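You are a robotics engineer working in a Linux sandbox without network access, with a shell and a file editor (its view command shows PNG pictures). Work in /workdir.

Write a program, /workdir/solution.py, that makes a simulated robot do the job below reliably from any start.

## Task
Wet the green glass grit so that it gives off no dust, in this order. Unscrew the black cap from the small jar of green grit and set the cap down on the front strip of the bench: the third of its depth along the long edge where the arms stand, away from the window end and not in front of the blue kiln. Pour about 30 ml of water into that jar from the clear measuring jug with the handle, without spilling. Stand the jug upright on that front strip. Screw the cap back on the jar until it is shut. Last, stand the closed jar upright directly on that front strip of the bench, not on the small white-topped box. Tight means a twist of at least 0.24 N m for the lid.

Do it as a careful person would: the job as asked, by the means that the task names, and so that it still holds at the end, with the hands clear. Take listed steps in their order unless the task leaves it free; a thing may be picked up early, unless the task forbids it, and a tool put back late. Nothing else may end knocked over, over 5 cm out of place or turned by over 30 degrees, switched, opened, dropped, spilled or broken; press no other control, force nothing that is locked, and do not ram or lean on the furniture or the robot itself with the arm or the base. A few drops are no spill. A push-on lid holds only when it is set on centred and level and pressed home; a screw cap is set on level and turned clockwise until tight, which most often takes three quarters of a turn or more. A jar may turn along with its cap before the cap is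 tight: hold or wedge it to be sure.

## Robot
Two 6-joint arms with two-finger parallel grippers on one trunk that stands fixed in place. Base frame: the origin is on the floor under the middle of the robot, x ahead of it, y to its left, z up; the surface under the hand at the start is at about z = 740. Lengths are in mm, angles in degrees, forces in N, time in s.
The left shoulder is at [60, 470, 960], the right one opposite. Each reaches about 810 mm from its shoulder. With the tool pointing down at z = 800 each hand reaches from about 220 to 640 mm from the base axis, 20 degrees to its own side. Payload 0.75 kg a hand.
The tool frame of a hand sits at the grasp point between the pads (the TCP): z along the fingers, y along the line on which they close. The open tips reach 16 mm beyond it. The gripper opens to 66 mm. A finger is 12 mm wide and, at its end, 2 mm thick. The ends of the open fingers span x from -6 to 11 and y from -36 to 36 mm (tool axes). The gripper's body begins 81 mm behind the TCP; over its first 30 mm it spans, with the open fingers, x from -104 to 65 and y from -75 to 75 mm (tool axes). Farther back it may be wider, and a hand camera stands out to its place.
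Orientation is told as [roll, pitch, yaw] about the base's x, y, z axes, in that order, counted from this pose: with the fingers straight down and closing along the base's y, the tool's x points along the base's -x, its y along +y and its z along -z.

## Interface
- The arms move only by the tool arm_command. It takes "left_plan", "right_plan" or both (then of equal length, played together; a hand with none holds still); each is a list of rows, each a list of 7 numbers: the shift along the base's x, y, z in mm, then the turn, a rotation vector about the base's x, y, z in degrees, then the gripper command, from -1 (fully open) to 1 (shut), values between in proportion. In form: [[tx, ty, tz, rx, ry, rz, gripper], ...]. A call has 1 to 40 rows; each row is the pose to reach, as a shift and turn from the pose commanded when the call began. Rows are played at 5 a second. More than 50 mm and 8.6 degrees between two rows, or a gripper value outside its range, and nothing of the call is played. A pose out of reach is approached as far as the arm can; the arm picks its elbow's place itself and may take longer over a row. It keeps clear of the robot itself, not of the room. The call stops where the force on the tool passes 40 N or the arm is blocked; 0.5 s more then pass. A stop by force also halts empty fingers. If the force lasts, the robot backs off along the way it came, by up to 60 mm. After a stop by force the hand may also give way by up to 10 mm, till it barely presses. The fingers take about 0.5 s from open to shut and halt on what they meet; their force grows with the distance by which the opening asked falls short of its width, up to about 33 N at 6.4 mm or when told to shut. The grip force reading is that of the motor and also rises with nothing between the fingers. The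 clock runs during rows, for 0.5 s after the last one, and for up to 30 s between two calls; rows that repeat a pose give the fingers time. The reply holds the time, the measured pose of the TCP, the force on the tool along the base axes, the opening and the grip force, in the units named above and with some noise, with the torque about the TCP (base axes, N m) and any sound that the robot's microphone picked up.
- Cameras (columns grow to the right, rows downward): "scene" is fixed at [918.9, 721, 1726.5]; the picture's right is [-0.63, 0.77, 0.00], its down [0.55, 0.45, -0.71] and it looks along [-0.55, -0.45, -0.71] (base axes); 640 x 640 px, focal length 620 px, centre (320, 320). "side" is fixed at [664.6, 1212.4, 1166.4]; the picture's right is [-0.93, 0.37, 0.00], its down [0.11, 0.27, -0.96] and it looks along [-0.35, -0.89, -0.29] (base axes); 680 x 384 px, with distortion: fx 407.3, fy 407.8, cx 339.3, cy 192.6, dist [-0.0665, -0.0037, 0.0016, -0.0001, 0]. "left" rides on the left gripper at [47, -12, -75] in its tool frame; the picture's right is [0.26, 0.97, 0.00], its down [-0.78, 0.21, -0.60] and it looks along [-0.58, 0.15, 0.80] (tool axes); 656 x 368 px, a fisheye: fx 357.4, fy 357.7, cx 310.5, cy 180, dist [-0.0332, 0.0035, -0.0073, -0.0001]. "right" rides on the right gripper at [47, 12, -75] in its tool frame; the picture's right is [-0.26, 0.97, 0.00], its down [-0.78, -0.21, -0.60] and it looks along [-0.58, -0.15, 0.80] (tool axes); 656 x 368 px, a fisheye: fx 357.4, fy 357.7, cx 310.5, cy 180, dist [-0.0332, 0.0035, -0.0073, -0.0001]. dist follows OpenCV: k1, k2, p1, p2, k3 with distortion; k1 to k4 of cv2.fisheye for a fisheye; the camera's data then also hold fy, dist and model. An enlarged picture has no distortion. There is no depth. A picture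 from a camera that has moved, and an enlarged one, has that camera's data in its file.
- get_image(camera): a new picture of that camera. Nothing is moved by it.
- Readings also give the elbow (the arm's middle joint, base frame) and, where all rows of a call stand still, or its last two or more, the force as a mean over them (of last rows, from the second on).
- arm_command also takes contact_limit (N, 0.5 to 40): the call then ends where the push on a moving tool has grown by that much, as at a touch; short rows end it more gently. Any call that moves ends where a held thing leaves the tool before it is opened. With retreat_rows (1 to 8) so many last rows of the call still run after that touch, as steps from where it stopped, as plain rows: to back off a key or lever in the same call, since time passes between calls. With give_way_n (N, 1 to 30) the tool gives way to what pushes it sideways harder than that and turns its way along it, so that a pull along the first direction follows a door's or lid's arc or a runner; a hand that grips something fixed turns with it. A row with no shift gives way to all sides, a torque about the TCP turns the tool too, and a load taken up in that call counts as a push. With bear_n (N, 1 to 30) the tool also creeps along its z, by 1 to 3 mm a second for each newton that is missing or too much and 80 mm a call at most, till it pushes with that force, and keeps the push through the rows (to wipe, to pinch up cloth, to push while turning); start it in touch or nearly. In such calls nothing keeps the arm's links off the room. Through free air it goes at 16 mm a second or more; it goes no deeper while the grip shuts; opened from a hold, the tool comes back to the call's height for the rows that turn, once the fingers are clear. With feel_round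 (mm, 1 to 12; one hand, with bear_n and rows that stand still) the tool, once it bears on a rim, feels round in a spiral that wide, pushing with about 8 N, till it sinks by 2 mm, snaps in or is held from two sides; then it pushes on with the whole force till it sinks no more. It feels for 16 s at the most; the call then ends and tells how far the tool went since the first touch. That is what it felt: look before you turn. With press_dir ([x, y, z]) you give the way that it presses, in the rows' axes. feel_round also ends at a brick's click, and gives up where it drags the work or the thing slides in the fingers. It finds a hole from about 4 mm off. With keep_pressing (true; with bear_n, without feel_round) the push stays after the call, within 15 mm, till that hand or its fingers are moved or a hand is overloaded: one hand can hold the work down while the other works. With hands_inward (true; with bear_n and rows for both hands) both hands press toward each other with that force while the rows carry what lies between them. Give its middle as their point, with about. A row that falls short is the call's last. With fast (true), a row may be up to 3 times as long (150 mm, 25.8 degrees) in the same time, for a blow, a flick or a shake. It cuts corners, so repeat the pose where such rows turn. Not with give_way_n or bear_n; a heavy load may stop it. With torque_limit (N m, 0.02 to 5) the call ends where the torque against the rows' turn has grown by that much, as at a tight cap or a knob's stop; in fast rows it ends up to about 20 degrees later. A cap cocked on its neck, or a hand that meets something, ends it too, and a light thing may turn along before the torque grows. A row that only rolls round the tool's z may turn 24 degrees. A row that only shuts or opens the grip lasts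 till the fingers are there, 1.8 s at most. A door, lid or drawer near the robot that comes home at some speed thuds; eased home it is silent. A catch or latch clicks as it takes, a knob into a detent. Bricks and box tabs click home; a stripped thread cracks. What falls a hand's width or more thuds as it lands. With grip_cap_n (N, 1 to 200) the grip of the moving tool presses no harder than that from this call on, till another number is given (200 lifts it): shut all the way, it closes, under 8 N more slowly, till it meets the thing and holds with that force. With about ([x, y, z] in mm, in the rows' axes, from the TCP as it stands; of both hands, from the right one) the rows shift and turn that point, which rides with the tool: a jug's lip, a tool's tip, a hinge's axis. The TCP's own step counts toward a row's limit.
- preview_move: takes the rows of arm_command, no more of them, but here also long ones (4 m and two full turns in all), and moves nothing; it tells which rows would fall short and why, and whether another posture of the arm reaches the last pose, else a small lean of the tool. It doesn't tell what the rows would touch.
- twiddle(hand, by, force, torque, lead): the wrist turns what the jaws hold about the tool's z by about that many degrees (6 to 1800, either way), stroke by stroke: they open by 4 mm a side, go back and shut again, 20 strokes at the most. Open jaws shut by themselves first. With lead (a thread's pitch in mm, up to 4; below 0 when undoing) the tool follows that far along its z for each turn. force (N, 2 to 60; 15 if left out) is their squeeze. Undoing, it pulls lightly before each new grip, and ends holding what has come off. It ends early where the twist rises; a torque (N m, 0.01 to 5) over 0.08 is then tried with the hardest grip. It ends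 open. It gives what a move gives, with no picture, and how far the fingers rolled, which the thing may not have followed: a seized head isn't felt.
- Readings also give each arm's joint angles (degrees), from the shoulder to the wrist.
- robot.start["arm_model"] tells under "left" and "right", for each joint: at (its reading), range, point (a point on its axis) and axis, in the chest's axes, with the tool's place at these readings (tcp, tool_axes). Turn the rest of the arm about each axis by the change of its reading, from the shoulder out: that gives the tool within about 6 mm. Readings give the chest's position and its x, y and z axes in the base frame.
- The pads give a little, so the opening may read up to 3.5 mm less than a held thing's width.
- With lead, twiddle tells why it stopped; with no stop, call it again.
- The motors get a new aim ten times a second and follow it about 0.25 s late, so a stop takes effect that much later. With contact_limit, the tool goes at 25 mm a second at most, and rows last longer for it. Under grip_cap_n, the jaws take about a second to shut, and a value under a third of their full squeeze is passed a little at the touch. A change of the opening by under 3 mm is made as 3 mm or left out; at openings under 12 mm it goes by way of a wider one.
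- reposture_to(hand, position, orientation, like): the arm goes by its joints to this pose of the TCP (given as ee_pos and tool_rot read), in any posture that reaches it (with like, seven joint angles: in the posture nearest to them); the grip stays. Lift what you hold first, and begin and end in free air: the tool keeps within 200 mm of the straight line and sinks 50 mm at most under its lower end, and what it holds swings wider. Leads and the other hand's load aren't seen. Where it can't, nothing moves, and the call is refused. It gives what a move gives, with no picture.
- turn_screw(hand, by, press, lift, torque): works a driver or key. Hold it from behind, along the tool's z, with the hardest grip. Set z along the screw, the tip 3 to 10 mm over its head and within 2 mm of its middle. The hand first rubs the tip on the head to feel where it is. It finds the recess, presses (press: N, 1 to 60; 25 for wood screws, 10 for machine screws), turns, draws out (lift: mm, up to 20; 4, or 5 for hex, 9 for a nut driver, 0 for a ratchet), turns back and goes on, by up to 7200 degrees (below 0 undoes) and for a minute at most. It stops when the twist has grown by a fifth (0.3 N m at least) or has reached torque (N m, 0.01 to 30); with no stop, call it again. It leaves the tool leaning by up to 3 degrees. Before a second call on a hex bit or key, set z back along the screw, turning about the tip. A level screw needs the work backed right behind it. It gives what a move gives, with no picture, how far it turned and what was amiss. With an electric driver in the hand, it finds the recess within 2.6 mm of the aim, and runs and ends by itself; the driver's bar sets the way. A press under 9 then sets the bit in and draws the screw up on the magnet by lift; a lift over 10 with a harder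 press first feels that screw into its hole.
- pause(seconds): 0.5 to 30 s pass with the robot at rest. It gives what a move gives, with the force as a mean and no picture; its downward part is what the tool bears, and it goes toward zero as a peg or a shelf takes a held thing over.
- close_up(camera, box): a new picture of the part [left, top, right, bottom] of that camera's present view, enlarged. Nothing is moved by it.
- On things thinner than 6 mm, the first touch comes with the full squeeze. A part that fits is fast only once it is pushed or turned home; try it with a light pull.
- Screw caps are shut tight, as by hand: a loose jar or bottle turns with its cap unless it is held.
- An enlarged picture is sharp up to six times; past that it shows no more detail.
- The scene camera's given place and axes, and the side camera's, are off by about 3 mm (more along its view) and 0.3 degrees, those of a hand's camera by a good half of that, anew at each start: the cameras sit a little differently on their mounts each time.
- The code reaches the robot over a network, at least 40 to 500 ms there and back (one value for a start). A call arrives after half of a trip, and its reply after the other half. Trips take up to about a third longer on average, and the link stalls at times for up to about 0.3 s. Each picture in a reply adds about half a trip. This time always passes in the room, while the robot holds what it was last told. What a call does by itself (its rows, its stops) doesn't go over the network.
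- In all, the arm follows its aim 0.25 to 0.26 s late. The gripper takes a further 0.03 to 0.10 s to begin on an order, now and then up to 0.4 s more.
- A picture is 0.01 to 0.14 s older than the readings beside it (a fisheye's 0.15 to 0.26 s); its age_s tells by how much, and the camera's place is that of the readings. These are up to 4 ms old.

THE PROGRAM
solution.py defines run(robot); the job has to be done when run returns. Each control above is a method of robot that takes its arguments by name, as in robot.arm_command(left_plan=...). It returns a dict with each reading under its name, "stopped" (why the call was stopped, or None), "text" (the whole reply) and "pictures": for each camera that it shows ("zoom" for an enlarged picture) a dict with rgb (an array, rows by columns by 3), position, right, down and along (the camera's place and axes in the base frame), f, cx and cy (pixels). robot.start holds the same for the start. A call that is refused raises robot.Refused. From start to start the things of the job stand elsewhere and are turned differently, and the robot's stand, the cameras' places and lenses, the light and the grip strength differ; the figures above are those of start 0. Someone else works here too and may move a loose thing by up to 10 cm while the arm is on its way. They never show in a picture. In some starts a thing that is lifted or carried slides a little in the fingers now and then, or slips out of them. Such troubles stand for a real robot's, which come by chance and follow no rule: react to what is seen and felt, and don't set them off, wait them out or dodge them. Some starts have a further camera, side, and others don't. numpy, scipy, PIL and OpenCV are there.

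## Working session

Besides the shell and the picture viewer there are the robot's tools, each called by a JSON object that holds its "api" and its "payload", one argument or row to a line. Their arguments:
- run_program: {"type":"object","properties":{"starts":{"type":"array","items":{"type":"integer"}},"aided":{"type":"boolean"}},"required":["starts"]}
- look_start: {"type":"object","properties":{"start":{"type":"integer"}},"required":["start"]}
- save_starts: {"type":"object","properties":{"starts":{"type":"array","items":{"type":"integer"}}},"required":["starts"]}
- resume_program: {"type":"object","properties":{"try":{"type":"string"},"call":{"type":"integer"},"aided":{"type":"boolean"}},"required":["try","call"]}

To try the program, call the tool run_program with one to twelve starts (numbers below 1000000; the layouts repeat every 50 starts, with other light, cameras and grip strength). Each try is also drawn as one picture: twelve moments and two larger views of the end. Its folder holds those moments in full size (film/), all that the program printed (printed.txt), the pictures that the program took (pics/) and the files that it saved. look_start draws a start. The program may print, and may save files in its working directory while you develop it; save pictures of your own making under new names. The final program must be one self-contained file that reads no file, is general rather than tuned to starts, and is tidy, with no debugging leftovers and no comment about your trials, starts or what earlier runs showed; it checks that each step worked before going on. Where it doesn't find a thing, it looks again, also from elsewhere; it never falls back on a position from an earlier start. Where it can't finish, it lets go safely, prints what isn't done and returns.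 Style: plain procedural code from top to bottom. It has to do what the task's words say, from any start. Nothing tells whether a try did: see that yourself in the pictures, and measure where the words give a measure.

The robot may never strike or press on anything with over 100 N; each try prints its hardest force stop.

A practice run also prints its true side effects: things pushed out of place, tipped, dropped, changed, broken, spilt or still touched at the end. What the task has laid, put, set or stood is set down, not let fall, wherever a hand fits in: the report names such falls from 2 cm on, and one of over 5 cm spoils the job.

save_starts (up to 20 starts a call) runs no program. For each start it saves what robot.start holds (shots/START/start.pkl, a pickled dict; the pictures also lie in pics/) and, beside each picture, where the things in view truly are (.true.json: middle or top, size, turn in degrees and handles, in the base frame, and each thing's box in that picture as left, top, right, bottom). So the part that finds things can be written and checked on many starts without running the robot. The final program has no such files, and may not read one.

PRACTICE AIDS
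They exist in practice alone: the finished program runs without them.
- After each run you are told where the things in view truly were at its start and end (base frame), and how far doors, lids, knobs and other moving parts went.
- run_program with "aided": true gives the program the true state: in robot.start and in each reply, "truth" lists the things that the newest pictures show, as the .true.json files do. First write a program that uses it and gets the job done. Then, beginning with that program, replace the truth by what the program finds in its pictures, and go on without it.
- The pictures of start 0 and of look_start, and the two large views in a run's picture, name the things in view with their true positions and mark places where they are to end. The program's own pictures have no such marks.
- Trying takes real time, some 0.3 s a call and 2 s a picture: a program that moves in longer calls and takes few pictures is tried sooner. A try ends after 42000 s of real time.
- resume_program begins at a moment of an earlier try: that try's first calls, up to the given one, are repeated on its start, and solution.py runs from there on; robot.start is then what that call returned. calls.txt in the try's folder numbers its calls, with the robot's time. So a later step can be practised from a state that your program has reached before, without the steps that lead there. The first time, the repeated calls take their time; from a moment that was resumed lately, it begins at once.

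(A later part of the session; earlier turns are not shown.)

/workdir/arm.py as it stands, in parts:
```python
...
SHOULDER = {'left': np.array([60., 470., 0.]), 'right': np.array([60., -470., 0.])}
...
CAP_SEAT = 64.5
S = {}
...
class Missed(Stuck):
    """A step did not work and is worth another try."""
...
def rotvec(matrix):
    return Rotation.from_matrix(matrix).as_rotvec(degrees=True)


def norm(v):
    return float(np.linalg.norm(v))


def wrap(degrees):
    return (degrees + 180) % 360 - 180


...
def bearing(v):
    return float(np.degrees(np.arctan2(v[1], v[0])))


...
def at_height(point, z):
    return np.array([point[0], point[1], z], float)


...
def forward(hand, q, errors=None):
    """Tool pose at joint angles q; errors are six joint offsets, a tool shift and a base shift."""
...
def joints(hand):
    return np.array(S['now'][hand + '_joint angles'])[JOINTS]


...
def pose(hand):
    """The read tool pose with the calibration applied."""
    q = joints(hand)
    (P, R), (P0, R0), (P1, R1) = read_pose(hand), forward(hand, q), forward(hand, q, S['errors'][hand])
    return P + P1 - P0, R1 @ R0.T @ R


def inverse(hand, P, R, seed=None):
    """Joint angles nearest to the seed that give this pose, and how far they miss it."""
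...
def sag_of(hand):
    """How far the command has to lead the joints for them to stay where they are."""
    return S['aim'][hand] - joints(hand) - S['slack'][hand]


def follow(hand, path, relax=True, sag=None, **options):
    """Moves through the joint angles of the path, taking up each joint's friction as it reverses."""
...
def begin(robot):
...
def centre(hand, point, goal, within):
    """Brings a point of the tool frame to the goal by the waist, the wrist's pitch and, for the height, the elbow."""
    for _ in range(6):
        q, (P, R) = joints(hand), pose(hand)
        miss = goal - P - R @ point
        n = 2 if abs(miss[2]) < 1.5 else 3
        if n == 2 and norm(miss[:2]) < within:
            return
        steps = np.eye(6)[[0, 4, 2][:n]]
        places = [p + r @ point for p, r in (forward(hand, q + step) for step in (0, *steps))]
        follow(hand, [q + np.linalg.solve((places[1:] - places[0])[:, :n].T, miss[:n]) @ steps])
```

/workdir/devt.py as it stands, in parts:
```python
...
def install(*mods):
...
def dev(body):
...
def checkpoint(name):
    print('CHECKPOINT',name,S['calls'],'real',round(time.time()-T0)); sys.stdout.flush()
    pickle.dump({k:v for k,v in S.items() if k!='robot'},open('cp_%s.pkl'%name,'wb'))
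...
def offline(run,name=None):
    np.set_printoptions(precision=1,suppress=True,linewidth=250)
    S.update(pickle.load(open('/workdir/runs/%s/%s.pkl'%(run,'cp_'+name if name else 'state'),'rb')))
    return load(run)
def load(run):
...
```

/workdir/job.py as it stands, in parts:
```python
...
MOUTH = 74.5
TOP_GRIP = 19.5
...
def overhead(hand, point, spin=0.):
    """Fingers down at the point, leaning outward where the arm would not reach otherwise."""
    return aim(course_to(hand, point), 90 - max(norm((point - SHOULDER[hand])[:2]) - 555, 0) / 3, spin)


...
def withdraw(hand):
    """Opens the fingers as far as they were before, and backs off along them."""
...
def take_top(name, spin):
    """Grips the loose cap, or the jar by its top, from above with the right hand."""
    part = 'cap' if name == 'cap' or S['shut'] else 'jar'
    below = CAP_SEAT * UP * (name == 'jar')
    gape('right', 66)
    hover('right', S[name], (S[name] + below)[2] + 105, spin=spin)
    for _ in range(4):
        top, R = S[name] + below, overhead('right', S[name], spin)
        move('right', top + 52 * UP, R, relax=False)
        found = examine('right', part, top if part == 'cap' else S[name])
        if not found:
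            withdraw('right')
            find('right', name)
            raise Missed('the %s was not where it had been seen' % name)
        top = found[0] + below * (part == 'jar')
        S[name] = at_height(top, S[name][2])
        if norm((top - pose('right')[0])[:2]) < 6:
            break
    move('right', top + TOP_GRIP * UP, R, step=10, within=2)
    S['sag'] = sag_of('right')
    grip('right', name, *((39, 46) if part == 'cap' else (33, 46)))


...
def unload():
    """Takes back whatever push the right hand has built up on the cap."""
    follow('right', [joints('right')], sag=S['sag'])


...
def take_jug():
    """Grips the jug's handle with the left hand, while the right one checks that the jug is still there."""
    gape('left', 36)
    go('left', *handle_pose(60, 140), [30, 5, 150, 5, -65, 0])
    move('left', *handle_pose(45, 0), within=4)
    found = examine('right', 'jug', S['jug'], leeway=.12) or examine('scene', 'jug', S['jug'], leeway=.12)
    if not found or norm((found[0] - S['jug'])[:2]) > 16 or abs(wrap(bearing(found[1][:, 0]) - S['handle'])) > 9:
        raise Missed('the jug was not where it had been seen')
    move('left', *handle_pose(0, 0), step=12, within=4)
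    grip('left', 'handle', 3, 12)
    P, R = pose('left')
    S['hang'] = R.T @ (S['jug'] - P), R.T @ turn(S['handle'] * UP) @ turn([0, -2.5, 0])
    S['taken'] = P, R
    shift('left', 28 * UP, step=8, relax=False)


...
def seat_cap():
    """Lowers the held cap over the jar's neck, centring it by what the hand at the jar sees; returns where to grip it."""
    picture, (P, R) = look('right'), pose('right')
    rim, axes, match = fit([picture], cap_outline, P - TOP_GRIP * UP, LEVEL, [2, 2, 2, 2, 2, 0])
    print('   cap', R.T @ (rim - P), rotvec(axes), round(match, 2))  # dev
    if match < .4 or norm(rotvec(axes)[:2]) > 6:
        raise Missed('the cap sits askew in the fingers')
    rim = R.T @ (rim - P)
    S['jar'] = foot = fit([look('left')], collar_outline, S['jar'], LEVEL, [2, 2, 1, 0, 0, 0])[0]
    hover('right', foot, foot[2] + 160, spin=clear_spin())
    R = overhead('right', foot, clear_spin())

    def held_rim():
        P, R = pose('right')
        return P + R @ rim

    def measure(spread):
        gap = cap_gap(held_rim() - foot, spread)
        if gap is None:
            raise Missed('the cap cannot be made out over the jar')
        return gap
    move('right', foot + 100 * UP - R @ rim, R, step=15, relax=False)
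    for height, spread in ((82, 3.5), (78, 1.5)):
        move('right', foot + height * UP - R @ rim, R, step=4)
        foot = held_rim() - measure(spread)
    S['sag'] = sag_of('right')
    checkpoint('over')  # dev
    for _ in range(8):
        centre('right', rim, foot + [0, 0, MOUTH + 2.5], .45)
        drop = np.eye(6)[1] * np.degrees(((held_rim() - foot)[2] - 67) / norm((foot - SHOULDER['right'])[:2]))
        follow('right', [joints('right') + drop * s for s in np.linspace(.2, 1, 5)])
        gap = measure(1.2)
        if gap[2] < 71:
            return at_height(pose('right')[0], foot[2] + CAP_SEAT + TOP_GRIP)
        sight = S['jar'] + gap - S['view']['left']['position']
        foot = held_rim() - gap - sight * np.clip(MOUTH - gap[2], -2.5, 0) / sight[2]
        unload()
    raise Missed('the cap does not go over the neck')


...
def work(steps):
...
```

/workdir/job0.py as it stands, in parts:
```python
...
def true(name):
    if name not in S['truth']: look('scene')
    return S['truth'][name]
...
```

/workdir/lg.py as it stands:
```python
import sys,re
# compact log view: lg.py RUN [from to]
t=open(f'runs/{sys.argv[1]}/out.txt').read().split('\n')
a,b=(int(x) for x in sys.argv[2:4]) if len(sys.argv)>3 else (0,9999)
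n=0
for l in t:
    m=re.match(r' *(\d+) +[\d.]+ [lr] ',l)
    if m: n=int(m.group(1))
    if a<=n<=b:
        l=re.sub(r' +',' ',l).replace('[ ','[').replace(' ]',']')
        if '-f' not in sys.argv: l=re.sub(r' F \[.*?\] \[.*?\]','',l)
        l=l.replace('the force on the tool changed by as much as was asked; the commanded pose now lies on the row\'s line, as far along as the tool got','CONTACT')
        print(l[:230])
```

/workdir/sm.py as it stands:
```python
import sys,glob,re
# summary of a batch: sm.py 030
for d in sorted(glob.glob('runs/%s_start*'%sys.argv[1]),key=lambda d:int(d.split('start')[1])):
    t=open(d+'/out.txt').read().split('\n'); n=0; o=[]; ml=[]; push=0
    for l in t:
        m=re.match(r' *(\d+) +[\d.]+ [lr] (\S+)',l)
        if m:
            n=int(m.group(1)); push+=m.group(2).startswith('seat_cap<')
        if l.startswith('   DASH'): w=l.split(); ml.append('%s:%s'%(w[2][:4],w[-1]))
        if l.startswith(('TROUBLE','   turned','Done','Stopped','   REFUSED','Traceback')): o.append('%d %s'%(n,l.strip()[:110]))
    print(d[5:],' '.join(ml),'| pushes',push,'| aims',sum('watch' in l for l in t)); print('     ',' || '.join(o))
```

```bash
cd /workdir && python3 - <<'E'
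s=open('job.py').read()
old=s[s.index("    for _ in range(8):\n        centre('right', rim, foot + [0, 0, MOUTH + 2.5], .45)"):s.index("    raise Missed('the cap does not go over the neck')")]
new='''    for attempt in range(8):
        centre('right', rim, at_height(foot, held_rim()[2]), .45)
        drop = np.degrees(((held_rim() - foot)[2] - 66.5 + attempt) / norm((foot - SHOULDER['right'])[:2]))
        follow('right', [joints('right') + drop * s * shoulder for s in np.linspace(.2, 1, 5)], relax=False,
               sag=np.where(shoulder, S['sag'], sag_of('right')))
        gap = measure(1.2)
        if gap[2] < 70.8:
            return at_height(pose('right')[0], foot[2] + CAP_SEAT + TOP_GRIP)
        sight = S['jar'] + gap - S['view']['left']['position']
        foot = held_rim() - gap - sight * np.clip(MOUTH - gap[2], -2.5, 0) / sight[2]
    unload()
'''
s=s.replace(old,new)
s=s.replace("    S['sag'] = sag_of('right')\n    checkpoint('over')","    S['sag'], shoulder = sag_of('right'), np.eye(6)[1]\n    checkpoint('over')")
s=s.replace("norm(rotvec(axes)[:2]) > 6:","norm(rotvec(axes)[:2]) > 8:")
s=s.replace(" > 16 or abs(wrap(bearing(found[1][:, 0]) - S['handle'])) > 9:"," > 16:")
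open('job.py','w').write(s)
s=open('arm.py').read()
s=s.replace("miss[:n]) @ steps])","miss[:n]) @ steps], relax=False)")
open('arm.py','w').write(s)
E
cat > solution.py <<'E'
import sys,os; sys.path.insert(0,'/workdir')
import arm, see, job, devt
def body():
    st={f.__name__:(f,w) for f,w in job.STEPS}
    job.work([st[n] for n in ('survey','ready_jug','open_jar','shut_jar','shut_jar','shut_jar','stand_jar')])
def run(robot):
    arm.begin(robot); devt.install(see,job); devt.dev(body)
E
grep -n "def shut_jar" -A12 job.py
```

```text
628:def shut_jar():
629-    if S['shut']:
630-        open_jar()
631-    hold_jar()
632-    take_top('cap', clear_spin())
633-    shift('right', (BOX_TOP + 150 - pose('right')[0][2]) * UP)
634-    checkpoint('picked')  # dev
635-    screw_down(seat_cap())
636-    withdraw('left')
637-
638-
639-def stand_jar():
640-    if not S['holds']['right'][0]:
```

```bash
cd /workdir && cat > solution.py <<'E'
import sys,os; sys.path.insert(0,'/workdir')
import arm, see, job, devt
def release():
    job.withdraw('right')
def body():
    st={f.__name__:(f,w) for f,w in job.STEPS}; st['release']=(release,'')
    job.work([st[n] for n in ('survey','ready_jug','open_jar','shut_jar','release','shut_jar','release','shut_jar','stand_jar')])
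def run(robot):
    arm.begin(robot); devt.install(see,job); devt.dev(body)
E
python3 -c "import job"; python3 - <<'E'
import json
for s in range(40):
    import glob
    f=glob.glob(f'/workdir/shots/{s}/**/*scene*.true.json',recursive=True)
    if not f: print(s,'none'); continue
    t=json.load(open(f[0])); t=t if isinstance(t,list) else t.get('things',t)
    d={x['name']:x for x in t}
    j=d.get('green frit jar'); g=d.get('measuring jug')
    print(s,[round(v) for v in j['centre'][:2]],[round(v) for v in g['centre'][:2]],round(g['yaw']),end=' | ')
E
```

```text
0 [380, -100] [354, 216] -63 | 1 [430, -150] [413, 212] -5 | 2 [380, -150] [416, 160] 103 | 3 [430, -200] [468, 162] 1 | 4 [430, -200] [463, -17] 9 | 5 [330, -150] [340, 66] 116 | 6 [380, -150] [438, 218] 86 | 7 [430, -100] [388, 182] 4 | 8 [380, -100] [419, 231] -172 | 9 [380, -150] [433, 142] -103 | 10 [380, -100] [381, 150] 134 | 11 [380, -200] [370, 185] 159 | 12 [380, -100] [390, 233] 154 | 13 [330, -100] [357, 220] 147 | 14 [380, -150] [422, 109] -178 | 15 [380, -150] [421, 56] 174 | 16 [380, -100] [362, 244] 152 | 17 [330, -100] [288, 130] 73 | 18 [380, -150] [413, 114] -119 | 19 [380, -150] [374, 237] 64 | 20 [380, -200] [367, 46] -64 | 21 [430, -150] [422, 82] -43 | 22 [430, -150] [427, 234] 136 | 23 [380, -150] [394, 127] 121 | 24 [330, -150] [371, 223] -23 | 25 [430, -200] [459, 2] -102 | 26 [330, -150] [335, 214] -129 | 27 [380, -150] [381, 192] -79 | 28 [380, -200] [399, 134] 1 | 29 [330, -200] [335, 60] -107 | 30 [430, -150] [421, 63] -72 | 31 [330, -200] [318, 41] -99 | 32 [430, -150] [411, 117] 38 | 33 [330, -150] [301, 81] -25 | 34 [380, -150] [433, 250] 62 | 35 [380, -200] [371, 130] 105 | 36 [330, -150] [321, 222] -157 | 37 [430, -150] [471, 234] 54 | 38 [380, -100] [438, 170] -4 | 39 [430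, -150] [407, 88] 1 | 
```

{"api": "run_program", "payload": {
  "starts": [1,22,4,25,29,31],
  "aided": true
}}

```text
start 1: the program ran to its end; ended at 761 s after 406 calls; force stops 0; side effects: none; picture: runs/031_start1/film.png
truly, at the start (base frame, mm): green frit jar middle [430.0, -150.0, 842.0], turned -90.0 degrees; lid middle [430.0, -150.0, 876.0], turned -90.0 degrees; bench front strip top [450.0, 150.0, 740.0], turned -90.0 degrees; measuring jug middle [413.0, 212.0, 812.0], turned -5.0 degrees; dark lens box middle [430.0, -150.0, 773.0], turned -90.0 degrees
truly, at the end (base frame, mm): green frit jar middle [440.0, -320.0, 776.0], turned -111.0 degrees; lid middle [440.0, -320.0, 810.0], turned 88.0 degrees; bench front strip top [450.0, 150.0, 740.0], turned -90.0 degrees; measuring jug middle [486.0, 258.0, 812.0], turned 67.0 degrees; dark lens box middle [430.0, -150.0, 773.0], turned -90.0 degrees; ultraviolet lamp slider middle [605.0, -29.0, 769.0], slid to -0.0 (shut 0.0, open 8.0); ultraviolet hand lamp middle [605.0, -27.0, 754.0], turned -90.0 degrees; lid middle [685.0, -145.0, 810.0], turned -90.0 degrees; lid middle [700.0, -80.0, 810.0], turned -90.0 degrees; coral frit jar middle [685.0, -145.0, 776.0], turned -90.0 degrees; quench jar middle [675.0, -230.0, 790.0], turned -90.0 degrees; cobalt frit jar middle [700.0, -80.0, 776.0], turned -90.0 degrees; cobalt rod end middle [626.0, -335.0, 747.0], turned -100.0 degrees; scrap glass tin middle [650.0, -335.0, 770.0], turned -90.0 degrees; sea green rod end middle [642.0, -335.0, 747.0], turned -92.0 degrees; coral rod end middle [658.0, -335.0, 747.0], turned -84.0 degrees
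truly, parts that move: ultraviolet lamp slider slides from 0 (shut) to 8 (open) mm: -0 at the start, -0 to -0 on the way, -0 at the end; lighter button slides from 0 (shut) to 6 (open) mm: -0 at the start, -0 to -0 on the way, -0 at the end; tweezer arm turns from 0 (shut) to 5 (open) degrees: -0 at the start, -0 to -0 on the way, -0 at the end

start 22: the program ran to its end; ended at 630 s after 409 calls; force stops 0; side effects: none; picture: runs/031_start22/film.png
truly, at the start (base frame, mm): green frit jar middle [430.0, -150.0, 842.0], turned -90.0 degrees; lid middle [430.0, -150.0, 876.0], turned -90.0 degrees; bench front strip top [450.0, 150.0, 740.0], turned -90.0 degrees; measuring jug middle [427.0, 234.0, 812.0], turned 136.0 degrees; dark lens box middle [430.0, -150.0, 773.0], turned -90.0 degrees
truly, at the end (base frame, mm): green frit jar middle [442.0, -318.0, 776.0], turned -101.0 degrees; lid middle [442.0, -318.0, 810.0], turned 136.0 degrees; bench front strip top [450.0, 150.0, 740.0], turned -90.0 degrees; measuring jug middle [483.0, 250.0, 812.0], turned 75.0 degrees; dark lens box middle [430.0, -150.0, 773.0], turned -90.0 degrees; ultraviolet lamp slider middle [605.0, -29.0, 769.0], slid to -0.0 (shut 0.0, open 8.0); ultraviolet hand lamp middle [605.0, -27.0, 754.0], turned -90.0 degrees; lid middle [685.0, -145.0, 810.0], turned -90.0 degrees; lid middle [700.0, -80.0, 810.0], turned -90.0 degrees; coral frit jar middle [685.0, -145.0, 776.0], turned -90.0 degrees; quench jar middle [675.0, -230.0, 790.0], turned -90.0 degrees; cobalt frit jar middle [700.0, -80.0, 776.0], turned -90.0 degrees; cobalt rod end middle [626.0, -335.0, 747.0], turned -100.0 degrees; scrap glass tin middle [650.0, -335.0, 770.0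], turned -90.0 degrees; sea green rod end middle [642.0, -335.0, 747.0], turned -92.0 degrees; white rod end middle [674.0, -335.0, 747.0], turned -76.0 degrees
truly, parts that move: ultraviolet lamp slider slides from 0 (shut) to 8 (open) mm: -0 at the start, -0 to -0 on the way, -0 at the end; lighter button slides from 0 (shut) to 6 (open) mm: -0 at the start, -0 to -0 on the way, -0 at the end; tweezer arm turns from 0 (shut) to 5 (open) degrees: -0 at the start, -0 to -0 on the way, -0 at the end; kiln rod flap turns from 0 (shut) to 120 (open) degrees: -0 at the start, -0 to -0 on the way, -0 at the end

start 4: the program ran to its end; ended at 715 s after 461 calls; force stops 0; side effects: none; picture: runs/031_start4/film.png
truly, at the start (base frame, mm): green frit jar middle [430.0, -200.0, 842.0], turned -90.0 degrees; lid middle [430.0, -200.0, 876.0], turned -90.0 degrees; bench front strip top [450.0, 100.0, 740.0], turned -90.0 degrees; measuring jug middle [463.0, -17.0, 812.0], turned 9.0 degrees; dark lens box middle [430.0, -200.0, 773.0], turned -90.0 degrees
truly, at the end (base frame, mm): green frit jar middle [437.0, -355.0, 776.0], turned -111.0 degrees; lid middle [437.0, -355.0, 810.0], turned 105.0 degrees; bench front strip top [450.0, 100.0, 740.0], turned -90.0 degrees; measuring jug middle [474.0, 229.0, 812.0], turned 77.0 degrees; dark lens box middle [429.0, -196.0, 773.0], turned -90.0 degrees; ultraviolet lamp slider middle [605.0, -79.0, 769.0], slid to -0.0 (shut 0.0, open 8.0); ultraviolet hand lamp middle [605.0, -77.0, 754.0], turned -90.0 degrees; lid middle [685.0, -195.0, 810.0], turned -90.0 degrees; lid middle [700.0, -130.0, 810.0], turned -90.0 degrees; coral frit jar middle [685.0, -195.0, 776.0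], turned -90.0 degrees; quench jar middle [675.0, -280.0, 790.0], turned -90.0 degrees; cobalt frit jar middle [700.0, -130.0, 776.0], turned -90.0 degrees; scrap glass tin middle [650.0, -385.0, 770.0], turned -90.0 degrees; frit dish middle [735.0, -45.0, 753.0], turned -90.0 degrees; white rod end middle [674.0, -385.0, 747.0], turned -76.0 degrees
truly, parts that move: ultraviolet lamp slider slides from 0 (shut) to 8 (open) mm: -0 at the start, -0 to -0 on the way, -0 at the end; lighter button slides from 0 (shut) to 6 (open) mm: -0 at the start, -0 to -0 on the way, -0 at the end; tweezer arm turns from 0 (shut) to 5 (open) degrees: -0 at the start, -0 to -0 on the way, -0 at the end; kiln door turns from 0 (shut) to 92 (open) degrees: 0 at the start, 0 to 0 on the way, 0 at the end; kiln rod flap turns from 0 (shut) to 120 (open) degrees: -0 at the start, -0 to -0 on the way, -0 at the end; top drawer slides from 0 (shut) to 290 (open) mm: 0 at the start, 0 to 0 on the way, 0 at the end

start 25: the program ran to its end; ended at 23 s after 13 calls; force stops 0; side effects: none; picture: runs/031_start25/film.png
truly, at the start (base frame, mm): green frit jar middle [430.0, -200.0, 842.0], turned -90.0 degrees; lid middle [430.0, -200.0, 876.0], turned -90.0 degrees; bench front strip top [450.0, 100.0, 740.0], turned -90.0 degrees; measuring jug middle [459.0, 2.0, 812.0], turned -102.0 degrees; dark lens box middle [430.0, -200.0, 773.0], turned -90.0 degrees; lid middle [685.0, -195.0, 810.0], turned -90.0 degrees; ultraviolet lamp slider middle [605.0, -79.0, 769.0], slid to -0.0 (shut 0.0, open 8.0); ultraviolet hand lamp middle [605.0, -77.0, 754.0], turned -90.0 degrees
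truly, at the end (base frame, mm): green frit jar middle [430.0, -200.0, 842.0], turned -90.0 degrees; lid middle [430.0, -200.0, 876.0], turned -90.0 degrees; bench front strip top [450.0, 100.0, 740.0], turned -90.0 degrees; measuring jug middle [459.0, 2.0, 812.0], turned -102.0 degrees; dark lens box middle [430.0, -200.0, 773.0], turned -90.0 degrees; lighter button middle [605.0, 187.0, 761.0], slid to -0.0 (shut 0.0, open 6.0); spark lighter middle [605.0, 158.0, 750.0], turned -90.0 degrees; coral base on its handle middle [624.0, 491.0, 767.0], turned -90.0 degrees; scrap glass tin middle [650.0, -385.0, 770.0], turned -90.0 degrees; quench jar middle [675.0, -280.0, 790.0], turned -90.0 degrees; lid middle [685.0, -195.0, 810.0], turned -90.0 degrees; white rod end middle [674.0, -385.0, 747.0], turned -76.0 degrees
truly, parts that move: ultraviolet lamp slider slides from 0 (shut) to 8 (open) mm: -0 at the start, -0 to -0 on the way, -0 at the end; lighter button slides from 0 (shut) to 6 (open) mm: -0 at the start, -0 to -0 on the way, -0 at the end; tweezer arm turns from 0 (shut) to 5 (open) degrees: -0 at the start, -0 to -0 on the way, -0 at the end

start 29: the program ran to its end; ended at 650 s after 382 calls; force stops 0; side effects: none; picture: runs/031_start29/film.png
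truly, at the start (base frame, mm): green frit jar middle [330.0, -200.0, 842.0], turned -90.0 degrees; lid middle [330.0, -200.0, 876.0], turned -90.0 degrees; bench front strip top [350.0, 100.0, 740.0], turned -90.0 degrees; measuring jug middle [335.0, 60.0, 812.0], turned -107.0 degrees; dark lens box middle [330.0, -200.0, 773.0], turned -90.0 degrees; quench jar middle [575.0, -280.0, 790.0], turned -90.0 degrees; scrap glass tin middle [550.0, -385.0, 770.0], turned -90.0 degrees; lid middle [585.0, -195.0, 810.0], turned -90.0 degrees; cobalt rod end middle [526.0, -385.0, 747.0], turned -100.0 degrees; sea green rod end middle [542.0, -385.0, 747.0], turned -92.0 degrees; coral rod end middle [558.0, -385.0, 747.0], turned -84.0 degrees; white rod end middle [574.0, -385.0, 747.0], turned -76.0 degrees; coral frit jar middle [585.0, -195.0, 776.0], turned -90.0 degrees; kiln door middle [610.0, -634.0, 918.0], turned to 0.0 degrees (shut 0.0, open 92.0); ultraviolet lamp slider middle [505.0, -79.0, 769.0], slid to -0.0 (shut 0.0, open 8.0); lid middle [600.0, -130.0, 810.0], turned -90.0 degrees
truly, at the end (base frame, mm): green frit jar middle [339.0, -363.0, 776.0], turned -117.0 degrees; lid middle [339.0, -363.0, 810.0], turned 133.0 degrees; bench front strip top [350.0, 100.0, 740.0], turned -90.0 degrees; measuring jug middle [389.0, 111.0, 812.0], turned 49.0 degrees; lighter button middle [505.0, 187.0, 761.0], slid to -0.0 (shut 0.0, open 6.0); spark lighter middle [505.0, 157.0, 750.0], turned -90.0 degrees; coral base on its handle middle [524.0, 491.0, 767.0], turned -90.0 degrees; dark lens box middle [328.0, -200.0, 773.0], turned -90.0 degrees; glass mashing tweezers middle [550.0, 175.0, 748.0], turned -90.0 degrees; tungsten pick middle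 [595.0, 190.0, 747.0], turned -90.0 degrees; tweezer arm middle [562.0, 153.0, 748.0], turned to -0.0 degrees (shut 0.0, open 5.0); graphite reamer middle [625.0, 187.0, 749.0], turned -90.0 degrees; cobalt rod end middle [526.0, -385.0, 747.0], turned -100.0 degrees
truly, parts that move: kiln door turns from 0 (shut) to 92 (open) degrees: 0 at the start, 0 to 0 on the way, 0 at the end; ultraviolet lamp slider slides from 0 (shut) to 8 (open) mm: -0 at the start, -0 to -0 on the way, -0 at the end; lighter button slides from 0 (shut) to 6 (open) mm: -0 at the start, -0 to -0 on the way, -0 at the end; tweezer arm turns from 0 (shut) to 5 (open) degrees: -0 at the start, -0 to -0 on the way, -0 at the end

start 31: the program ran to its end; ended at 656 s after 378 calls; force stops 0; side effects: none; picture: runs/031_start31/film.png
truly, at the start (base frame, mm): green frit jar middle [330.0, -200.0, 842.0], turned -90.0 degrees; lid middle [330.0, -200.0, 876.0], turned -90.0 degrees; bench front strip top [350.0, 100.0, 740.0], turned -90.0 degrees; measuring jug middle [318.0, 41.0, 812.0], turned -99.0 degrees; dark lens box middle [330.0, -200.0, 773.0], turned -90.0 degrees; ultraviolet lamp slider middle [505.0, -79.0, 769.0], slid to -0.0 (shut 0.0, open 8.0); lighter button middle [505.0, 187.0, 761.0], slid to -0.0 (shut 0.0, open 6.0); ultraviolet hand lamp middle [505.0, -77.0, 754.0], turned -90.0 degrees; spark lighter middle [505.0, 158.0, 750.0], turned -90.0 degrees; lid middle [585.0, -195.0, 810.0], turned -90.0 degrees; glass mashing tweezers middle [550.0, 175.0, 748.0], turned -90.0 degrees; quench jar middle [575.0, -280.0, 790.0], turned -90.0 degrees; tweezer arm middle [562.0, 153.0, 748.0], turned to -0.0 degrees (shut 0.0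, open 5.0)
truly, at the end (base frame, mm): green frit jar middle [341.0, -371.0, 776.0], turned -122.0 degrees; lid middle [341.0, -371.0, 810.0], turned 155.0 degrees; bench front strip top [350.0, 100.0, 740.0], turned -90.0 degrees; measuring jug middle [388.0, 109.0, 812.0], turned 50.0 degrees; dark lens box middle [329.0, -198.0, 773.0], turned -90.0 degrees; ultraviolet lamp slider middle [505.0, -79.0, 769.0], slid to -0.0 (shut 0.0, open 8.0); ultraviolet hand lamp middle [505.0, -77.0, 754.0], turned -90.0 degrees; lid middle [585.0, -195.0, 810.0], turned -90.0 degrees; lid middle [600.0, -130.0, 810.0], turned -90.0 degrees; coral frit jar middle [585.0, -195.0, 776.0], turned -90.0 degrees; cobalt frit jar middle [600.0, -130.0, 776.0], turned -90.0 degrees; quench jar middle [575.0, -280.0, 790.0], turned -90.0 degrees; cobalt rod end middle [526.0, -385.0, 747.0], turned -100.0 degrees; scrap glass tin middle [550.0, -385.0, 770.0], turned -90.0 degrees; frit dish middle [635.0, -45.0, 753.0], turned -90.0 degrees; white rod end middle [574.0, -385.0, 747.0], turned -76.0 degrees
truly, parts that move: ultraviolet lamp slider slides from 0 (shut) to 8 (open) mm: -0 at the start, -0 to -0 on the way, -0 at the end; lighter button slides from 0 (shut) to 6 (open) mm: -0 at the start, -0 to -0 on the way, -0 at the end; tweezer arm turns from 0 (shut) to 5 (open) degrees: -0 at the start, -0 to -0 on the way, -0 at the end; kiln door turns from 0 (shut) to 92 (open) degrees: 0 at the start, 0 to 0 on the way, 0 at the end; kiln rod flap turns from 0 (shut) to 120 (open) degrees: -0 at the start, -0 to -0 on the way, -0 at the end; top drawer slides from 0 (shut) to 290 (open) mm: 0 at the start, 0 to 0 on the way, 0 at the end
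```

```bash
cd /workdir; python3 sm.py 031; python3 lg.py 031_start25
```

```text
031_start1  | pushes 10 | aims 0
      139 turned 268 slit -0.02 || 272 turned 293 slit 0.07 || 393 turned 343 slit 0.11 || 406 Done.
031_start4  | pushes 12 | aims 0
      14 TROUBLE ready_jug a finger met the jug || 26 TROUBLE ready_jug a finger met the jug || 38 TROUBLE ready_jug a finger met the jug || 50 TROUBLE ready_jug a finger met the jug || 205 turned 354 slit -0.02 || 331 turned 270 slit -0.01 || 448 turned 265 slit -0.02 || 461 Done.
031_start22  | pushes 10 | aims 0
      148 turned 262 slit 0.0 || 274 turned 326 slit 0.1 || 396 turned 271 slit 0.02 || 409 Done.
031_start25  | pushes 0 | aims 0
      10 TROUBLE ready_jug the left arm cannot reach [418.  65. 913.] || 13 Stopped: the left arm cannot reach [418.  65. 913.]. Not done: making room beside the jar; unscrewing the cap 
031_start29  | pushes 8 | aims 0
      128 turned 268 slit 0.12 || 232 turned 266 slit -0.02 || 356 turned 289 slit -0.01 || 360 TROUBLE stand_jar the jar slipped out of the right hand || 381 Done.
031_start31  | pushes 5 | aims 0
      86 TROUBLE shut_jar the cap cannot be made out over the jar || 166 turned 266 slit -0.03 || 268 turned 263 slit -0.01 || 274 REFUSED it found no way there; nothing moved [  1.   -3.7   6.9 -11.6  -2.2  12.5] || 364 turned 269 slit -0.01 || 377 Done.
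 true jar [430, -200, 842, -90, 0] lid [430, -200, 876, -90, 0] jug [459, 2, 812, -102, 0] box [430, -200, 773, -90, 0]
 2 2.1 r reposture<go [330.6 -267.7 1045.8] q [36.8 -2.6 95.9 0. 88.8 0.4] o 66.0
 box [-5.2 -1.3 0.4 -1.6 -0. 3.] [16 22 22 24]
 4 4.7 l reposture<go [309.5 15.2 1068.] q [61.2 47.4 13. 0.1 120.5 0.2] o 66.0
 box [-0.6 5.1 -1.7 1.9 -1.1 2.3] [16 24 24 16]
CHECKPOINT survey 5 real 8
 6 7.8 l reposture<go [331.4 183.9 1050.6] q [46.1 8.8 80.4 1.8 92.1 -1.7] o 66.0
 examine left jug [454.8 19.9 743.8] [-2.1 2. 3.8] -101 0.58
 rim [418.5 65.1 868.] [510.9 169.5 868.] 92.7567794077143 172.43283923480902
 9 10.8 l fingers<gape [330.9 184.4 1050.9] q [46. 8.4 80.7 2. 91.9 -1.8] o 44.1
 10 15.6 l reposture<go [416.4 65.6 950.8] q [52.7 41.4 48.1 170. -92.1 89.4] o 44.1
TROUBLE ready_jug the left arm cannot reach [418. 65. 913.]
 11 16.8 r reposture<go [331.7 -327.5 1041.2] q [26.5 -8.1 102.9 1.2 86.1 1.6] o 66.0
 12 18.0 l move<rise [416.9 65.8 986.5] q [52.6 43.6 37.3 170. -101.5 87.6] o 44.1
 13 22.9 l reposture<go [332.8 326.5 1041.1] q [27.1 -8. 102.4 2.3 86. -1.7] o 44.1
Stopped: the left arm cannot reach [418. 65. 913.]. Not done: making room beside the jar; unscrewing the cap and setting it down; screwing the cap back on; ; screwing the cap back on; ; screwing the cap back on; standing the jar o
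```

```bash
cd /workdir && python3 lg.py 031_start4 5 66 -f | cut -c1-200 | head -70; grep -n "reposture\|like" runs/031_start25/calls.txt | cut -c1-300
```

```text
 6 6.9 l reposture<go [328. 185. 1051.2] q [47.9 9.1 80.5 -3.1 93.2 1.] F [12.5, -15.4, 6.8] [0.21, 0.31, 0.01] o 66.0
 examine left jug [445.3 -17.2 744.2] [-2.7 2.6 4.2] 8 0.44
 rim [402. 21.4 868.] [423.7 193.9 868.] 79.07678625221217 62.2934909369431
 9 9.2 l fingers<gape [328.1 185.8 1050.9] q [47.8 9. 80.6 -3.3 93.1 1.2] F [9.8, -11.4, 3.9] [-0.1, 0.04, -0.08] o 44.0
 10 11.0 l reposture<go [401.3 24.1 949.8] q [53.5 48.3 35.5 -3.4 95. -78.] F [-20.1, 26.5, -6.6] [0.04, 0.14, 0.02] o 44.0
 11 12.1 l move<turn_jug [400.9 21.7 901.4] q [53.6 48. 45.3 -3.4 85.3 -78.2] F [16.2, -21.3, 2.7] [0.32, 0.18, 0.02] o 44.0
 12 12.9 l move<turn_jug [401.4 22. 903.7] q [53.6 48. 44.9 -3.4 85.7 -78.4] F [-2.9, 5.1, -9.5] [-0.23, -0.25, -0.02] o 44.0
 13 13.7 l move<turn_jug [402.1 21.6 913.7] q [53.6 46.5 45.9 -3.4 84.8 -78.2] F [20.5, -28.3, 2.3] [0.35, 0.13, -0.02] o 44.0
 14 15.2 l move<turn_jug [402.7 20.6 913.7] q [53.5 46.4 45.9 -3.4 84.5 -78.2] F [-3.8, 5.6, -0.8] [0.0, 0.02, 0.02] o 44.0
 >> ["stopped in row 3 (left hand): CONTACT"]
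TROUBLE ready_jug a finger met the jug
 15 17.5 l move<withdraw [401.7 23.1 993.6] q [53.5 48.8 26. -3.4 101.6 -78.5] F [-17.6, 24.1, -9.4] [-0.32, -0.26, 0.02] o 44.0
 16 18.5 r reposture<go [331.3 -327.1 1041.8] q [27.6 -7.5 102.4 -2.3 87.2 -3.7] F [13.6, 7.2, 5.1] [-0.12, 0.42, -0.05] o 66.0
 17 20.8 l reposture<go [331.6 327.4 1042.] q [29.4 -7.6 102.3 -3.4 87.7 1.6] F [13.3, -7.6, 6.1] [0.03, 0.3, 0.02] o 44.0
 18 21.8 l fingers<gape [331.8 328.9 1041.3] q [29.1 -7.8 102.6 -3.3 87.4 1.7] F [11.3, -7.0, 4.9] [-0.02, 0.2, 0.02] o 66.0
 19 23.7 l reposture<go [359.2 94.7 1058.8] q [52.3 29. 48.8 -3.2 103.5 0.8] F [-16.1, 20.8, -12.2] [-0.25, -0.2, 0.03] o 66.0
 examine left jug [443.7 -17.6 744.] [-1.5 -0.4 4.] 8 0.48
 rim [400.3 20.8 868.] [423.7 193.9 868.] 78.67707288309623 62.06597274125909
 21 25.6 l fingers<gape [359. 94.2 1058.5] q [52.4 29.4 48.2 -3.2 104.1 0.8] F [-16.8, 21.8, -12.6] [-0.31, -0.22, -0.02] o 44.0
 22 27.4 l reposture<go [398.9 23.6 949.8] q [53.7 48.4 35.2 -3.4 95.7 -77.6] F [-18.6, 25.7, -6.1] [0.23, 0.33, 0.07] o 44.0
 23 28.4 l move<turn_jug [400.2 21.4 900.3] q [53.7 48.1 45.3 -3.4 85.3 -78.] F [16.8, -22.1, 2.7] [0.29, 0.14, 0.04] o 44.0
 24 29.4 l move<turn_jug [400. 21.4 904.2] q [53.7 47.8 45.1 -3.4 85.6 -78.] F [13.4, -17.2, -3.4] [0.24, 0.09, 0.02] o 44.0
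 25 30.2 l move<turn_jug [400. 21.3 911.2] q [53.7 47.1 45.1 -3.4 85.7 -78.] F [-1.2, 1.8, -8.7] [-0.25, -0.25, -0.02] o 44.0
 26 31.4 l move<turn_jug [400.5 20.6 910.7] q [53.7 46.8 45.9 -3.4 84.8 -78.] F [5.0, -6.2, 0.7] [0.14, 0.12, 0.0] o 44.0
 >> ["stopped in row 2 (left hand): CONTACT"]
TROUBLE ready_jug a finger met the jug
 27 33.7 l move<withdraw [399. 20.3 991.3] q [53.9 48.4 27.4 -3.4 100.5 -77.7] F [-16.9, 23.7, -9.4] [-0.29, -0.22, -0.01] o 44.0
 28 34.5 r reposture<go [330.7 -329.5 1042.2] q [27.2 -7.8 102.8 -2.2 87.1 -3.8] F [7.3, 4.9, 1.0] [-0.06, -0.08, -0.04] o 66.0
 29 36.8 l reposture<go [331.8 327.2 1041.5] q [29.5 -7.6 102.4 -3.4 87.5 1.5] F [13.1, -8.5, 6.2] [0.12, 0.38, 0.01] o 44.0
 30 37.8 l fingers<gape [331.9 328.6 1040.9] q [29.2 -7.7 102.6 -3.4 87.5 1.5] F [12.9, -8.1, 4.7] [0.18, 0.0, -0.04] o 66.0
 31 39.6 l reposture<go [357.7 93.6 1059.] q [52.5 29. 48.7 -3.2 103.7 1.] F [-15.9, 20.9, -12.4] [-0.31, -0.21, 0.03] o 66.0
 examine left jug [444.2 -18.4 741.6] [0.5 -0.7 1.6] 8 0.47
 rim [401.4 20.7 868.] [423.7 193.9 868.] 79.60308420493891 62.91178586090513
 33 41.5 l fingers<gape [357.9 93.2 1059.1] q [52.5 29.2 48.5 -3.2 103.8 0.8] F [-5.2, 6.6, -1.3] [0.22, 0.17, 0.05] o 44.0
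 34 43.4 l reposture<go [400.2 23.7 950.5] q [53.5 48.1 35.7 -3.3 95.1 -78.6] F [-14.5, 19.1, -4.3] [0.22, 0.29, 0.07] o 44.0
 35 44.4 l move<turn_jug [400.7 20.9 903.1] q [53.8 47.8 45.3 -3.6 85.2 -78.8] F [14.9, -20.8, 3.9] [0.19, 0.33, 0.04] o 44.0
 36 45.2 l move<turn_jug [399.6 20.5 902.2] q [53.7 47.7 45.7 -3.2 84.9 -78.7] F [-0.6, -0.2, -8.0] [-0.22, -0.31, -0.09] o 44.0
 37 46.1 l move<turn_jug [402.5 22.1 915.] q [53.5 46.4 45.7 -3.4 85.1 -79.] F [14.7, -18.2, -1.1] [0.25, 0.3, 0.0] o 44.0
 38 47.7 l move<turn_jug [402.9 21.5 914.1] q [53.5 46.4 45.9 -3.4 84.6 -79.] F [10.2, -11.4, 3.6] [0.21, 0.11, 0.03] o 44.0
 >> ["stopped in row 3 (left hand): CONTACT"]
TROUBLE ready_jug a finger met the jug
 39 49.9 l move<withdraw [402.4 22.6 994.4] q [53.5 50.1 23.5 -3.4 103.1 -79.] F [-15.4, 20.5, -8.2] [-0.22, -0.17, 0.01] o 44.0
 40 50.8 r reposture<go [331. -330.1 1042.9] q [27.2 -8. 102.8 -2.3 87.1 -3.7] F [7.6, 2.2, 2.0] [-0.09, 0.34, 0.0] o 66.0
 41 53.3 l reposture<go [332.2 328.4 1041.8] q [29.2 -7.5 102.3 -3.3 87.7 1.] F [13.4, -8.2, 5.9] [0.26, 0.27, 0.03] o 44.0
 42 54.3 l fingers<gape [331.6 328.9 1041.4] q [29.2 -7.9 102.8 -3.3 87.2 1.4] F [12.5, -7.3, 5.5] [0.13, 0.34, -0.03] o 66.0
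 43 56.2 l reposture<go [357.7 93.6 1058.8] q [52.5 29.4 48.2 -3.2 104.1 0.9] F [-15.9, 22.1, -12.2] [-0.3, -0.21, -0.04] o 66.0
 examine left jug [444.1 -17.7 743.3] [-0.2 0.7 3.3] 7 0.48
 rim [401.6 21.8 868.] [423.7 193.9 868.] 80.27271681581851 63.494128559994465
 45 58.1 l fingers<gape [358.1 93. 1058.7] q [52.5 29.5 48. -3.2 104.1 0.7] F [-6.7, 9.3, -3.4] [0.13, 0.08, -0.05] o 44.0
 46 59.9 l reposture<go [401.1 24.5 950.4] q [53.4 48.2 35.5 -3.4 95.3 -79.1] F [-13.1, 16.6, -1.7] [0.31, 0.16, 0.06] o 44.0
 47 61.0 l move<turn_jug [401.5 23.1 901.9] q [53.5 48.2 44.9 -3.4 85.9 -79.7] F [16.2, -21.4, 2.6] [0.3, 0.18, 0.06] o 44.0
 48 61.8 l move<turn_jug [401.2 22.3 901.4] q [53.6 48.1 45.2 -3.4 85.5 -79.7] F [3.6, -3.2, -6.3] [-0.28, -0.28, -0.04] o 44.0
 49 62.6 l move<turn_jug [401. 22.3 914.6] q [53.6 46.5 45.7 -3.4 85.4 -79.3] F [3.3, -4.3, -6.6] [-0.28, -0.22, -0.05] o 44.0
 50 63.8 l move<turn_jug [401.2 21.4 912.2] q [53.6 46.5 46.2 -3.4 84.6 -79.2] F [12.6, -16.8, 4.8] [0.24, 0.19, 0.01] o 44.0
 >> ["stopped in row 2 (left hand): CONTACT"]
TROUBLE ready_jug a finger met the jug
 51 66.1 l move<withdraw [401.2 22.9 991.7] q [53.4 48.4 27.3 -3. 100.7 -79.4] F [-17.7, 22.5, -9.8] [-0.28, -0.23, 0.0] o 44.0
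 52 66.9 r reposture<go [330.2 -330.3 1043.4] q [27.1 -8.1 102.8 -2.2 87.1 -3.7] F [-1.7, -0.8, -5.6] [0.13, -0.44, 0.0] o 66.0
 53 69.2 l reposture<go [331.8 328. 1041.9] q [29.3 -7.6 102.4 -3.4 87.6 1.4] F [12.4, -7.4, 6.5] [0.07, 0.41, -0.03] o 44.0
 54 70.2 l fingers<gape [331.8 328.8 1041.5] q [29.2 -7.7 102.5 -3.3 87.6 1.4] F [10.4, -6.5, 3.6] [0.12, -0.01, -0.03] o 66.0
 55 72.1 l reposture<go [357.9 94.3 1058.9] q [52.5 28.8 49.1 -3.2 103.5 0.9] F [-15.5, 21.5, -13.0] [-0.29, -0.25, 0.02] o 66.0
 examine left jug [443.8 -17.9 743.8] [-0.3 -0.2 3.8] 7 0.46
 rim [401.1 21.3 868.] [423.7 193.9 868.] 79.83167137078271 63.12670997768953
 57 74.0 l fingers<gape [358. 94. 1058.7] q [52.5 29.2 48.5 -3.2 103.9 0.7] F [-3.4, 5.3, 0.5] [0.3, 0.22, 0.01] o 44.0
 58 75.8 l reposture<go [400.3 24.3 951.5] q [53.5 47.8 36.1 -3.4 94.8 -78.8] F [-13.1, 20.7, -3.5] [0.22, 0.3, 0.02] o 44.0
 59 76.8 l move<turn_jug [402.8 19.4 913.9] q [53.6 47.7 43.6 -3.4 86.3 -79.2] F [10.4, -12.8, 3.8] [0.28, 0.14, 0.06] o 44.0
 60 81.2 l move<turn_jug [398.5 22.8 859.3] q [53.8 48.7 52. -3.4 77.7 -78.9] F [-3.4, 3.8, 0.4] [0.04, 0.01, -0.02] o 44.0
 61 83.3 l fingers<grip [399. 22.4 859.8] q [53.8 48.7 51.9 -3.5 77.7 -79.1] F [-1.6, 2.1, 0.5] [0.02, -0.11, -0.04] o 2.7
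 true jug [461, -8, 813, 13, 0]
 62 85.4 l move<shift [396.7 25.8 874.7] q [53.8 48.7 49. -3.5 82.4 -78.9] F [7.6, -12.0, -4.3] [0.47, 0.26, 0.05] o 2.6
2:2 2.1 s reposture_to
4:4 4.7 s reposture_to
6:6 7.8 s reposture_to
10:10 15.6 s reposture_to
11:11 16.8 s reposture_to
13:13 22.9 s reposture_to
```

```bash
cd /workdir && cat > t43.py <<'E'
import devt, numpy as np
from job import *
devt.offline('031_start25','survey')
A=np.array([418.5,65.1,868.]); spin=92.757
place=at_height(A,958); R=overhead('left',place,spin)
print(S['errors']['left'], S['model']['left']['range'])
for like in ([46,10,90,0,70,spin],[46,10,90,0,70,-spin],[53,40,48,0,90,spin]):
    print(inverse('left',place,R,np.array(like,float)))
q=inverse('left',place,R,np.array([46,10,90,0,70,spin]))[0]
print(forward('left',q)[1], forward('left',np.array([52.7,41.4,48.1,170,-92.1,89.4]))[1])
E
python3 t43.py; python3 lg.py 031_start29 350 381 | cut -c1-170
```

```text
[ 0.1  0.1  0.1 -2.1  0.9  1.4  0.2 -0.4  0.2 -3.2 -0.1 -0.2] [[-175.  175.]
 [-104.   70.]
 [   2.  178.]
 [-175.  175.]
 [-105.  126.]
 [-175.  175.]]
(array([ 52.5,  41.1,  47.3, 170. , -92.4,  89.7]), 48.0353530453056)
(array([ 48.1,  41.4,  45.9,   2. ,  91.6, -94.4]), 7.255224535946136e-10)
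(array([ 52.5,  41.1,  47.3, 170. , -92.4,  89.7]), 48.035353047292574)
[[ 0.8  0.6  0.1]
 [ 0.6 -0.8  0.1]
 [ 0.2 -0.  -1. ]] [[ 0.8  0.6  0.1]
 [ 0.6 -0.8  0.1]
 [ 0.2 -0.  -1. ]]
350 597.8 r roll<screw_down [346.7 -178.1 890.8] q [44.5 15.3 104. 4.1 61.2 -118.7] o 42.5
 left [345.5 -176.5 844.9] [2.2, -6.9, -0.2] 47.9
 >> ['stopped in row 3 (right hand): the torque grew by the amount asked; the commanded pose is now the measured one']
 true jar [334, -183, 844, -92, 3] lid [335, -184, 877, 158, 3]
351 599.0 r unload<regrip [346.7 -178. 891.1] q [44.5 15.2 104. 4.1 61.2 -118.8] o 42.5
 left [345.7 -176.4 845.1] [2.1, -5.2, 0.6] 47.9
352 600.2 r fingers<regrip [347.1 -178.3 891.4] q [44.5 15.2 104. 3.9 61.2 -120.1] o 50.4
 left [345.7 -176.4 845.] [1.2, -4.5, 0.4] 47.9
353 601.5 r roll<regrip [347.5 -178.6 891.9] q [44.5 15.1 104. 3.8 61.2 -122.3] o 50.4
 left [345.6 -176.3 844.8] [1.2, -3.0, 0.8] 47.9
354 602.4 r centre<regrip [349.1 -178.5 892.3] q [44.3 15.1 104. 3.8 60.9 -122.6] o 50.4
 left [345.6 -176.2 844.7] [0.0, -2.8, 0.0] 47.9
355 603.2 r centre<regrip [347.1 -180.6 888.9] q [44.3 15.1 104.7 3.8 60.4 -122.6] o 50.4
 left [345.6 -176.2 844.7] [0.8, -2.4, -0.3] 47.9
356 605.0 r fingers<grip [346.8 -179.5 889.4] q [44.3 14.9 104.8 4.1 60.3 -122.7] o 42.8
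 left [344.4 -176.6 845.2] [-1.5, 2.2, 0.3] 47.9
CHECKPOINT tight 356 real 948
 collar [345.2 -174.6 809.6] [-2.6 1.3 1.4] 0.42
 turned 289 slit -0.01
358 606.7 l fingers<withdraw [344.2 -176.6 844.7] q [71.1 55.1 69.8 46.6 -21. 139.3] o 65.9
 true lid [334, -186, 877, 158, 4]
359 608.9 l move<withdraw [310.6 -126.6 870.9] q [73. 42.6 89.8 39.2 -27.2 149.1] o 65.9
 true jar [334, -185, 844, -92, 3]
CHECKPOINT shut_jar 359 real 953
360 611.2 r move<shift [347.7 -180.7 925.5] q [44.2 11.8 101.7 3.8 66.3 -122.5] o 0.0
 >> ['stopped in row 7 (right hand): the held thing left the tool; the commanded pose is now the measured one']
 true jar [333, -189, 842, -90, 0] lid [333, -189, 876, 160, 0]
TROUBLE stand_jar the jar slipped out of the right hand
361 612.9 r fingers<withdraw [347.4 -180.9 925.6] q [44.2 11.8 101.7 3.8 66.5 -122.5] o 65.9
362 615.1 r move<withdraw [350.5 -179.3 994.9] q [44.1 8.9 91.9 3.7 79.7 -122.5] o 65.9
363 617.4 l move<withdraw [278.4 -75.6 900.2] q [75.4 30.9 105.7 38.7 -31.8 151.9] o 65.9
364 619.9 r reposture<go [332.9 -326.9 1042.5] q [26.3 -12.6 107.9 3. 84.5 1.5] o 65.9
365 621.5 l move<rise [276.2 -71.6 997.] q [75.5 18.8 103.3 62.6 -22.2 125.] o 65.9
366 624.5 l reposture<go [332.6 327. 1040.7] q [28.9 -9. 104. -0.4 85.5 0.7] o 65.9
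367 625.7 r reposture<go [253.9 -274. 1058.6] q [45. -19.3 110.9 3. 88.1 2.8] o 65.9
 examine right jar [343.6 -176.8 806.7] [-4.2 -0.9 -1.6] 0 0.85
369 628.3 r reposture<go [341.1 -181.5 971.1] q [45.5 7. 99.1 3. 73.5 2.7] o 65.9
370 629.3 r move<take_top [344.8 -175.5 919.1] q [45.6 11.3 103.7 3.2 64. 2.9] o 65.9
 examine right cap [346.7 -180.4 872.6] [3.1 -3.6 2.1] 0 0.84
372 632.2 r move<take_top [347. -179.6 890.7] q [45. 13.3 107.1 3.2 58.1 2.5] o 65.9
373 634.0 r fingers<grip [346.9 -179.5 890.6] q [45.1 13.2 107.1 3.1 58.1 2.6] o 42.8
 true lid [332, -187, 876, 160, 0]
374 636.2 r move<shift [344.8 -180.9 922.4] q [45.1 10.4 104.4 3.2 64.3 2.2] o 42.8
 true jar [330, -190, 875, -90, 1] lid [330, -189, 908, 160, 1]
375 639.1 r move<carry_jar [353. -354.2 924.5] q [19.9 -5.8 124.6 3.1 58.9 4.1] o 42.8
 true jar [341, -362, 875, -117, 1] lid [341, -362, 909, 133, 1]
376 640.7 r move<set_down [351.1 -355.4 849.9] q [19.6 3.6 130.7 3.4 44.3 4.] o 42.8
 true jar [339, -363, 801, -117, 1] lid [339, -363, 834, 133, 1]
377 643.3 r move<set_down [351. -355.1 826.] q [19.7 7.1 132.4 3.5 38.4 3.7] o 42.8
 >> ["stopped in row 10 (right hand): CONTACT"]
 true jar [339, -362, 777, -117, 1] lid [339, -362, 810, 133, 1]
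378 644.8 r fingers<withdraw [350.5 -355.7 826.] q [19.7 7.1 132.4 3.2 38.7 4.] o 65.9
379 647.1 r move<withdraw [349.5 -356. 896.7] q [19.7 -2.9 127.4 3.2 54.3 4.2] o 65.9
380 648.1 r move<rise [349.1 -356.5 940.4] q [19.8 -7.5 122.9 2.9 63.2 4.4] o 65.9
381 649.6 r reposture<go [222.9 -405.8 1062.7] q [18.3 -38.9 123.7 3.1 94.2 0.] o 65.9
 examine right jar [348. -349. 741.9] [-2.1 5.9 1.9] 0 0.83
CHECKPOINT stand_jar 382 real 995
Done.
```

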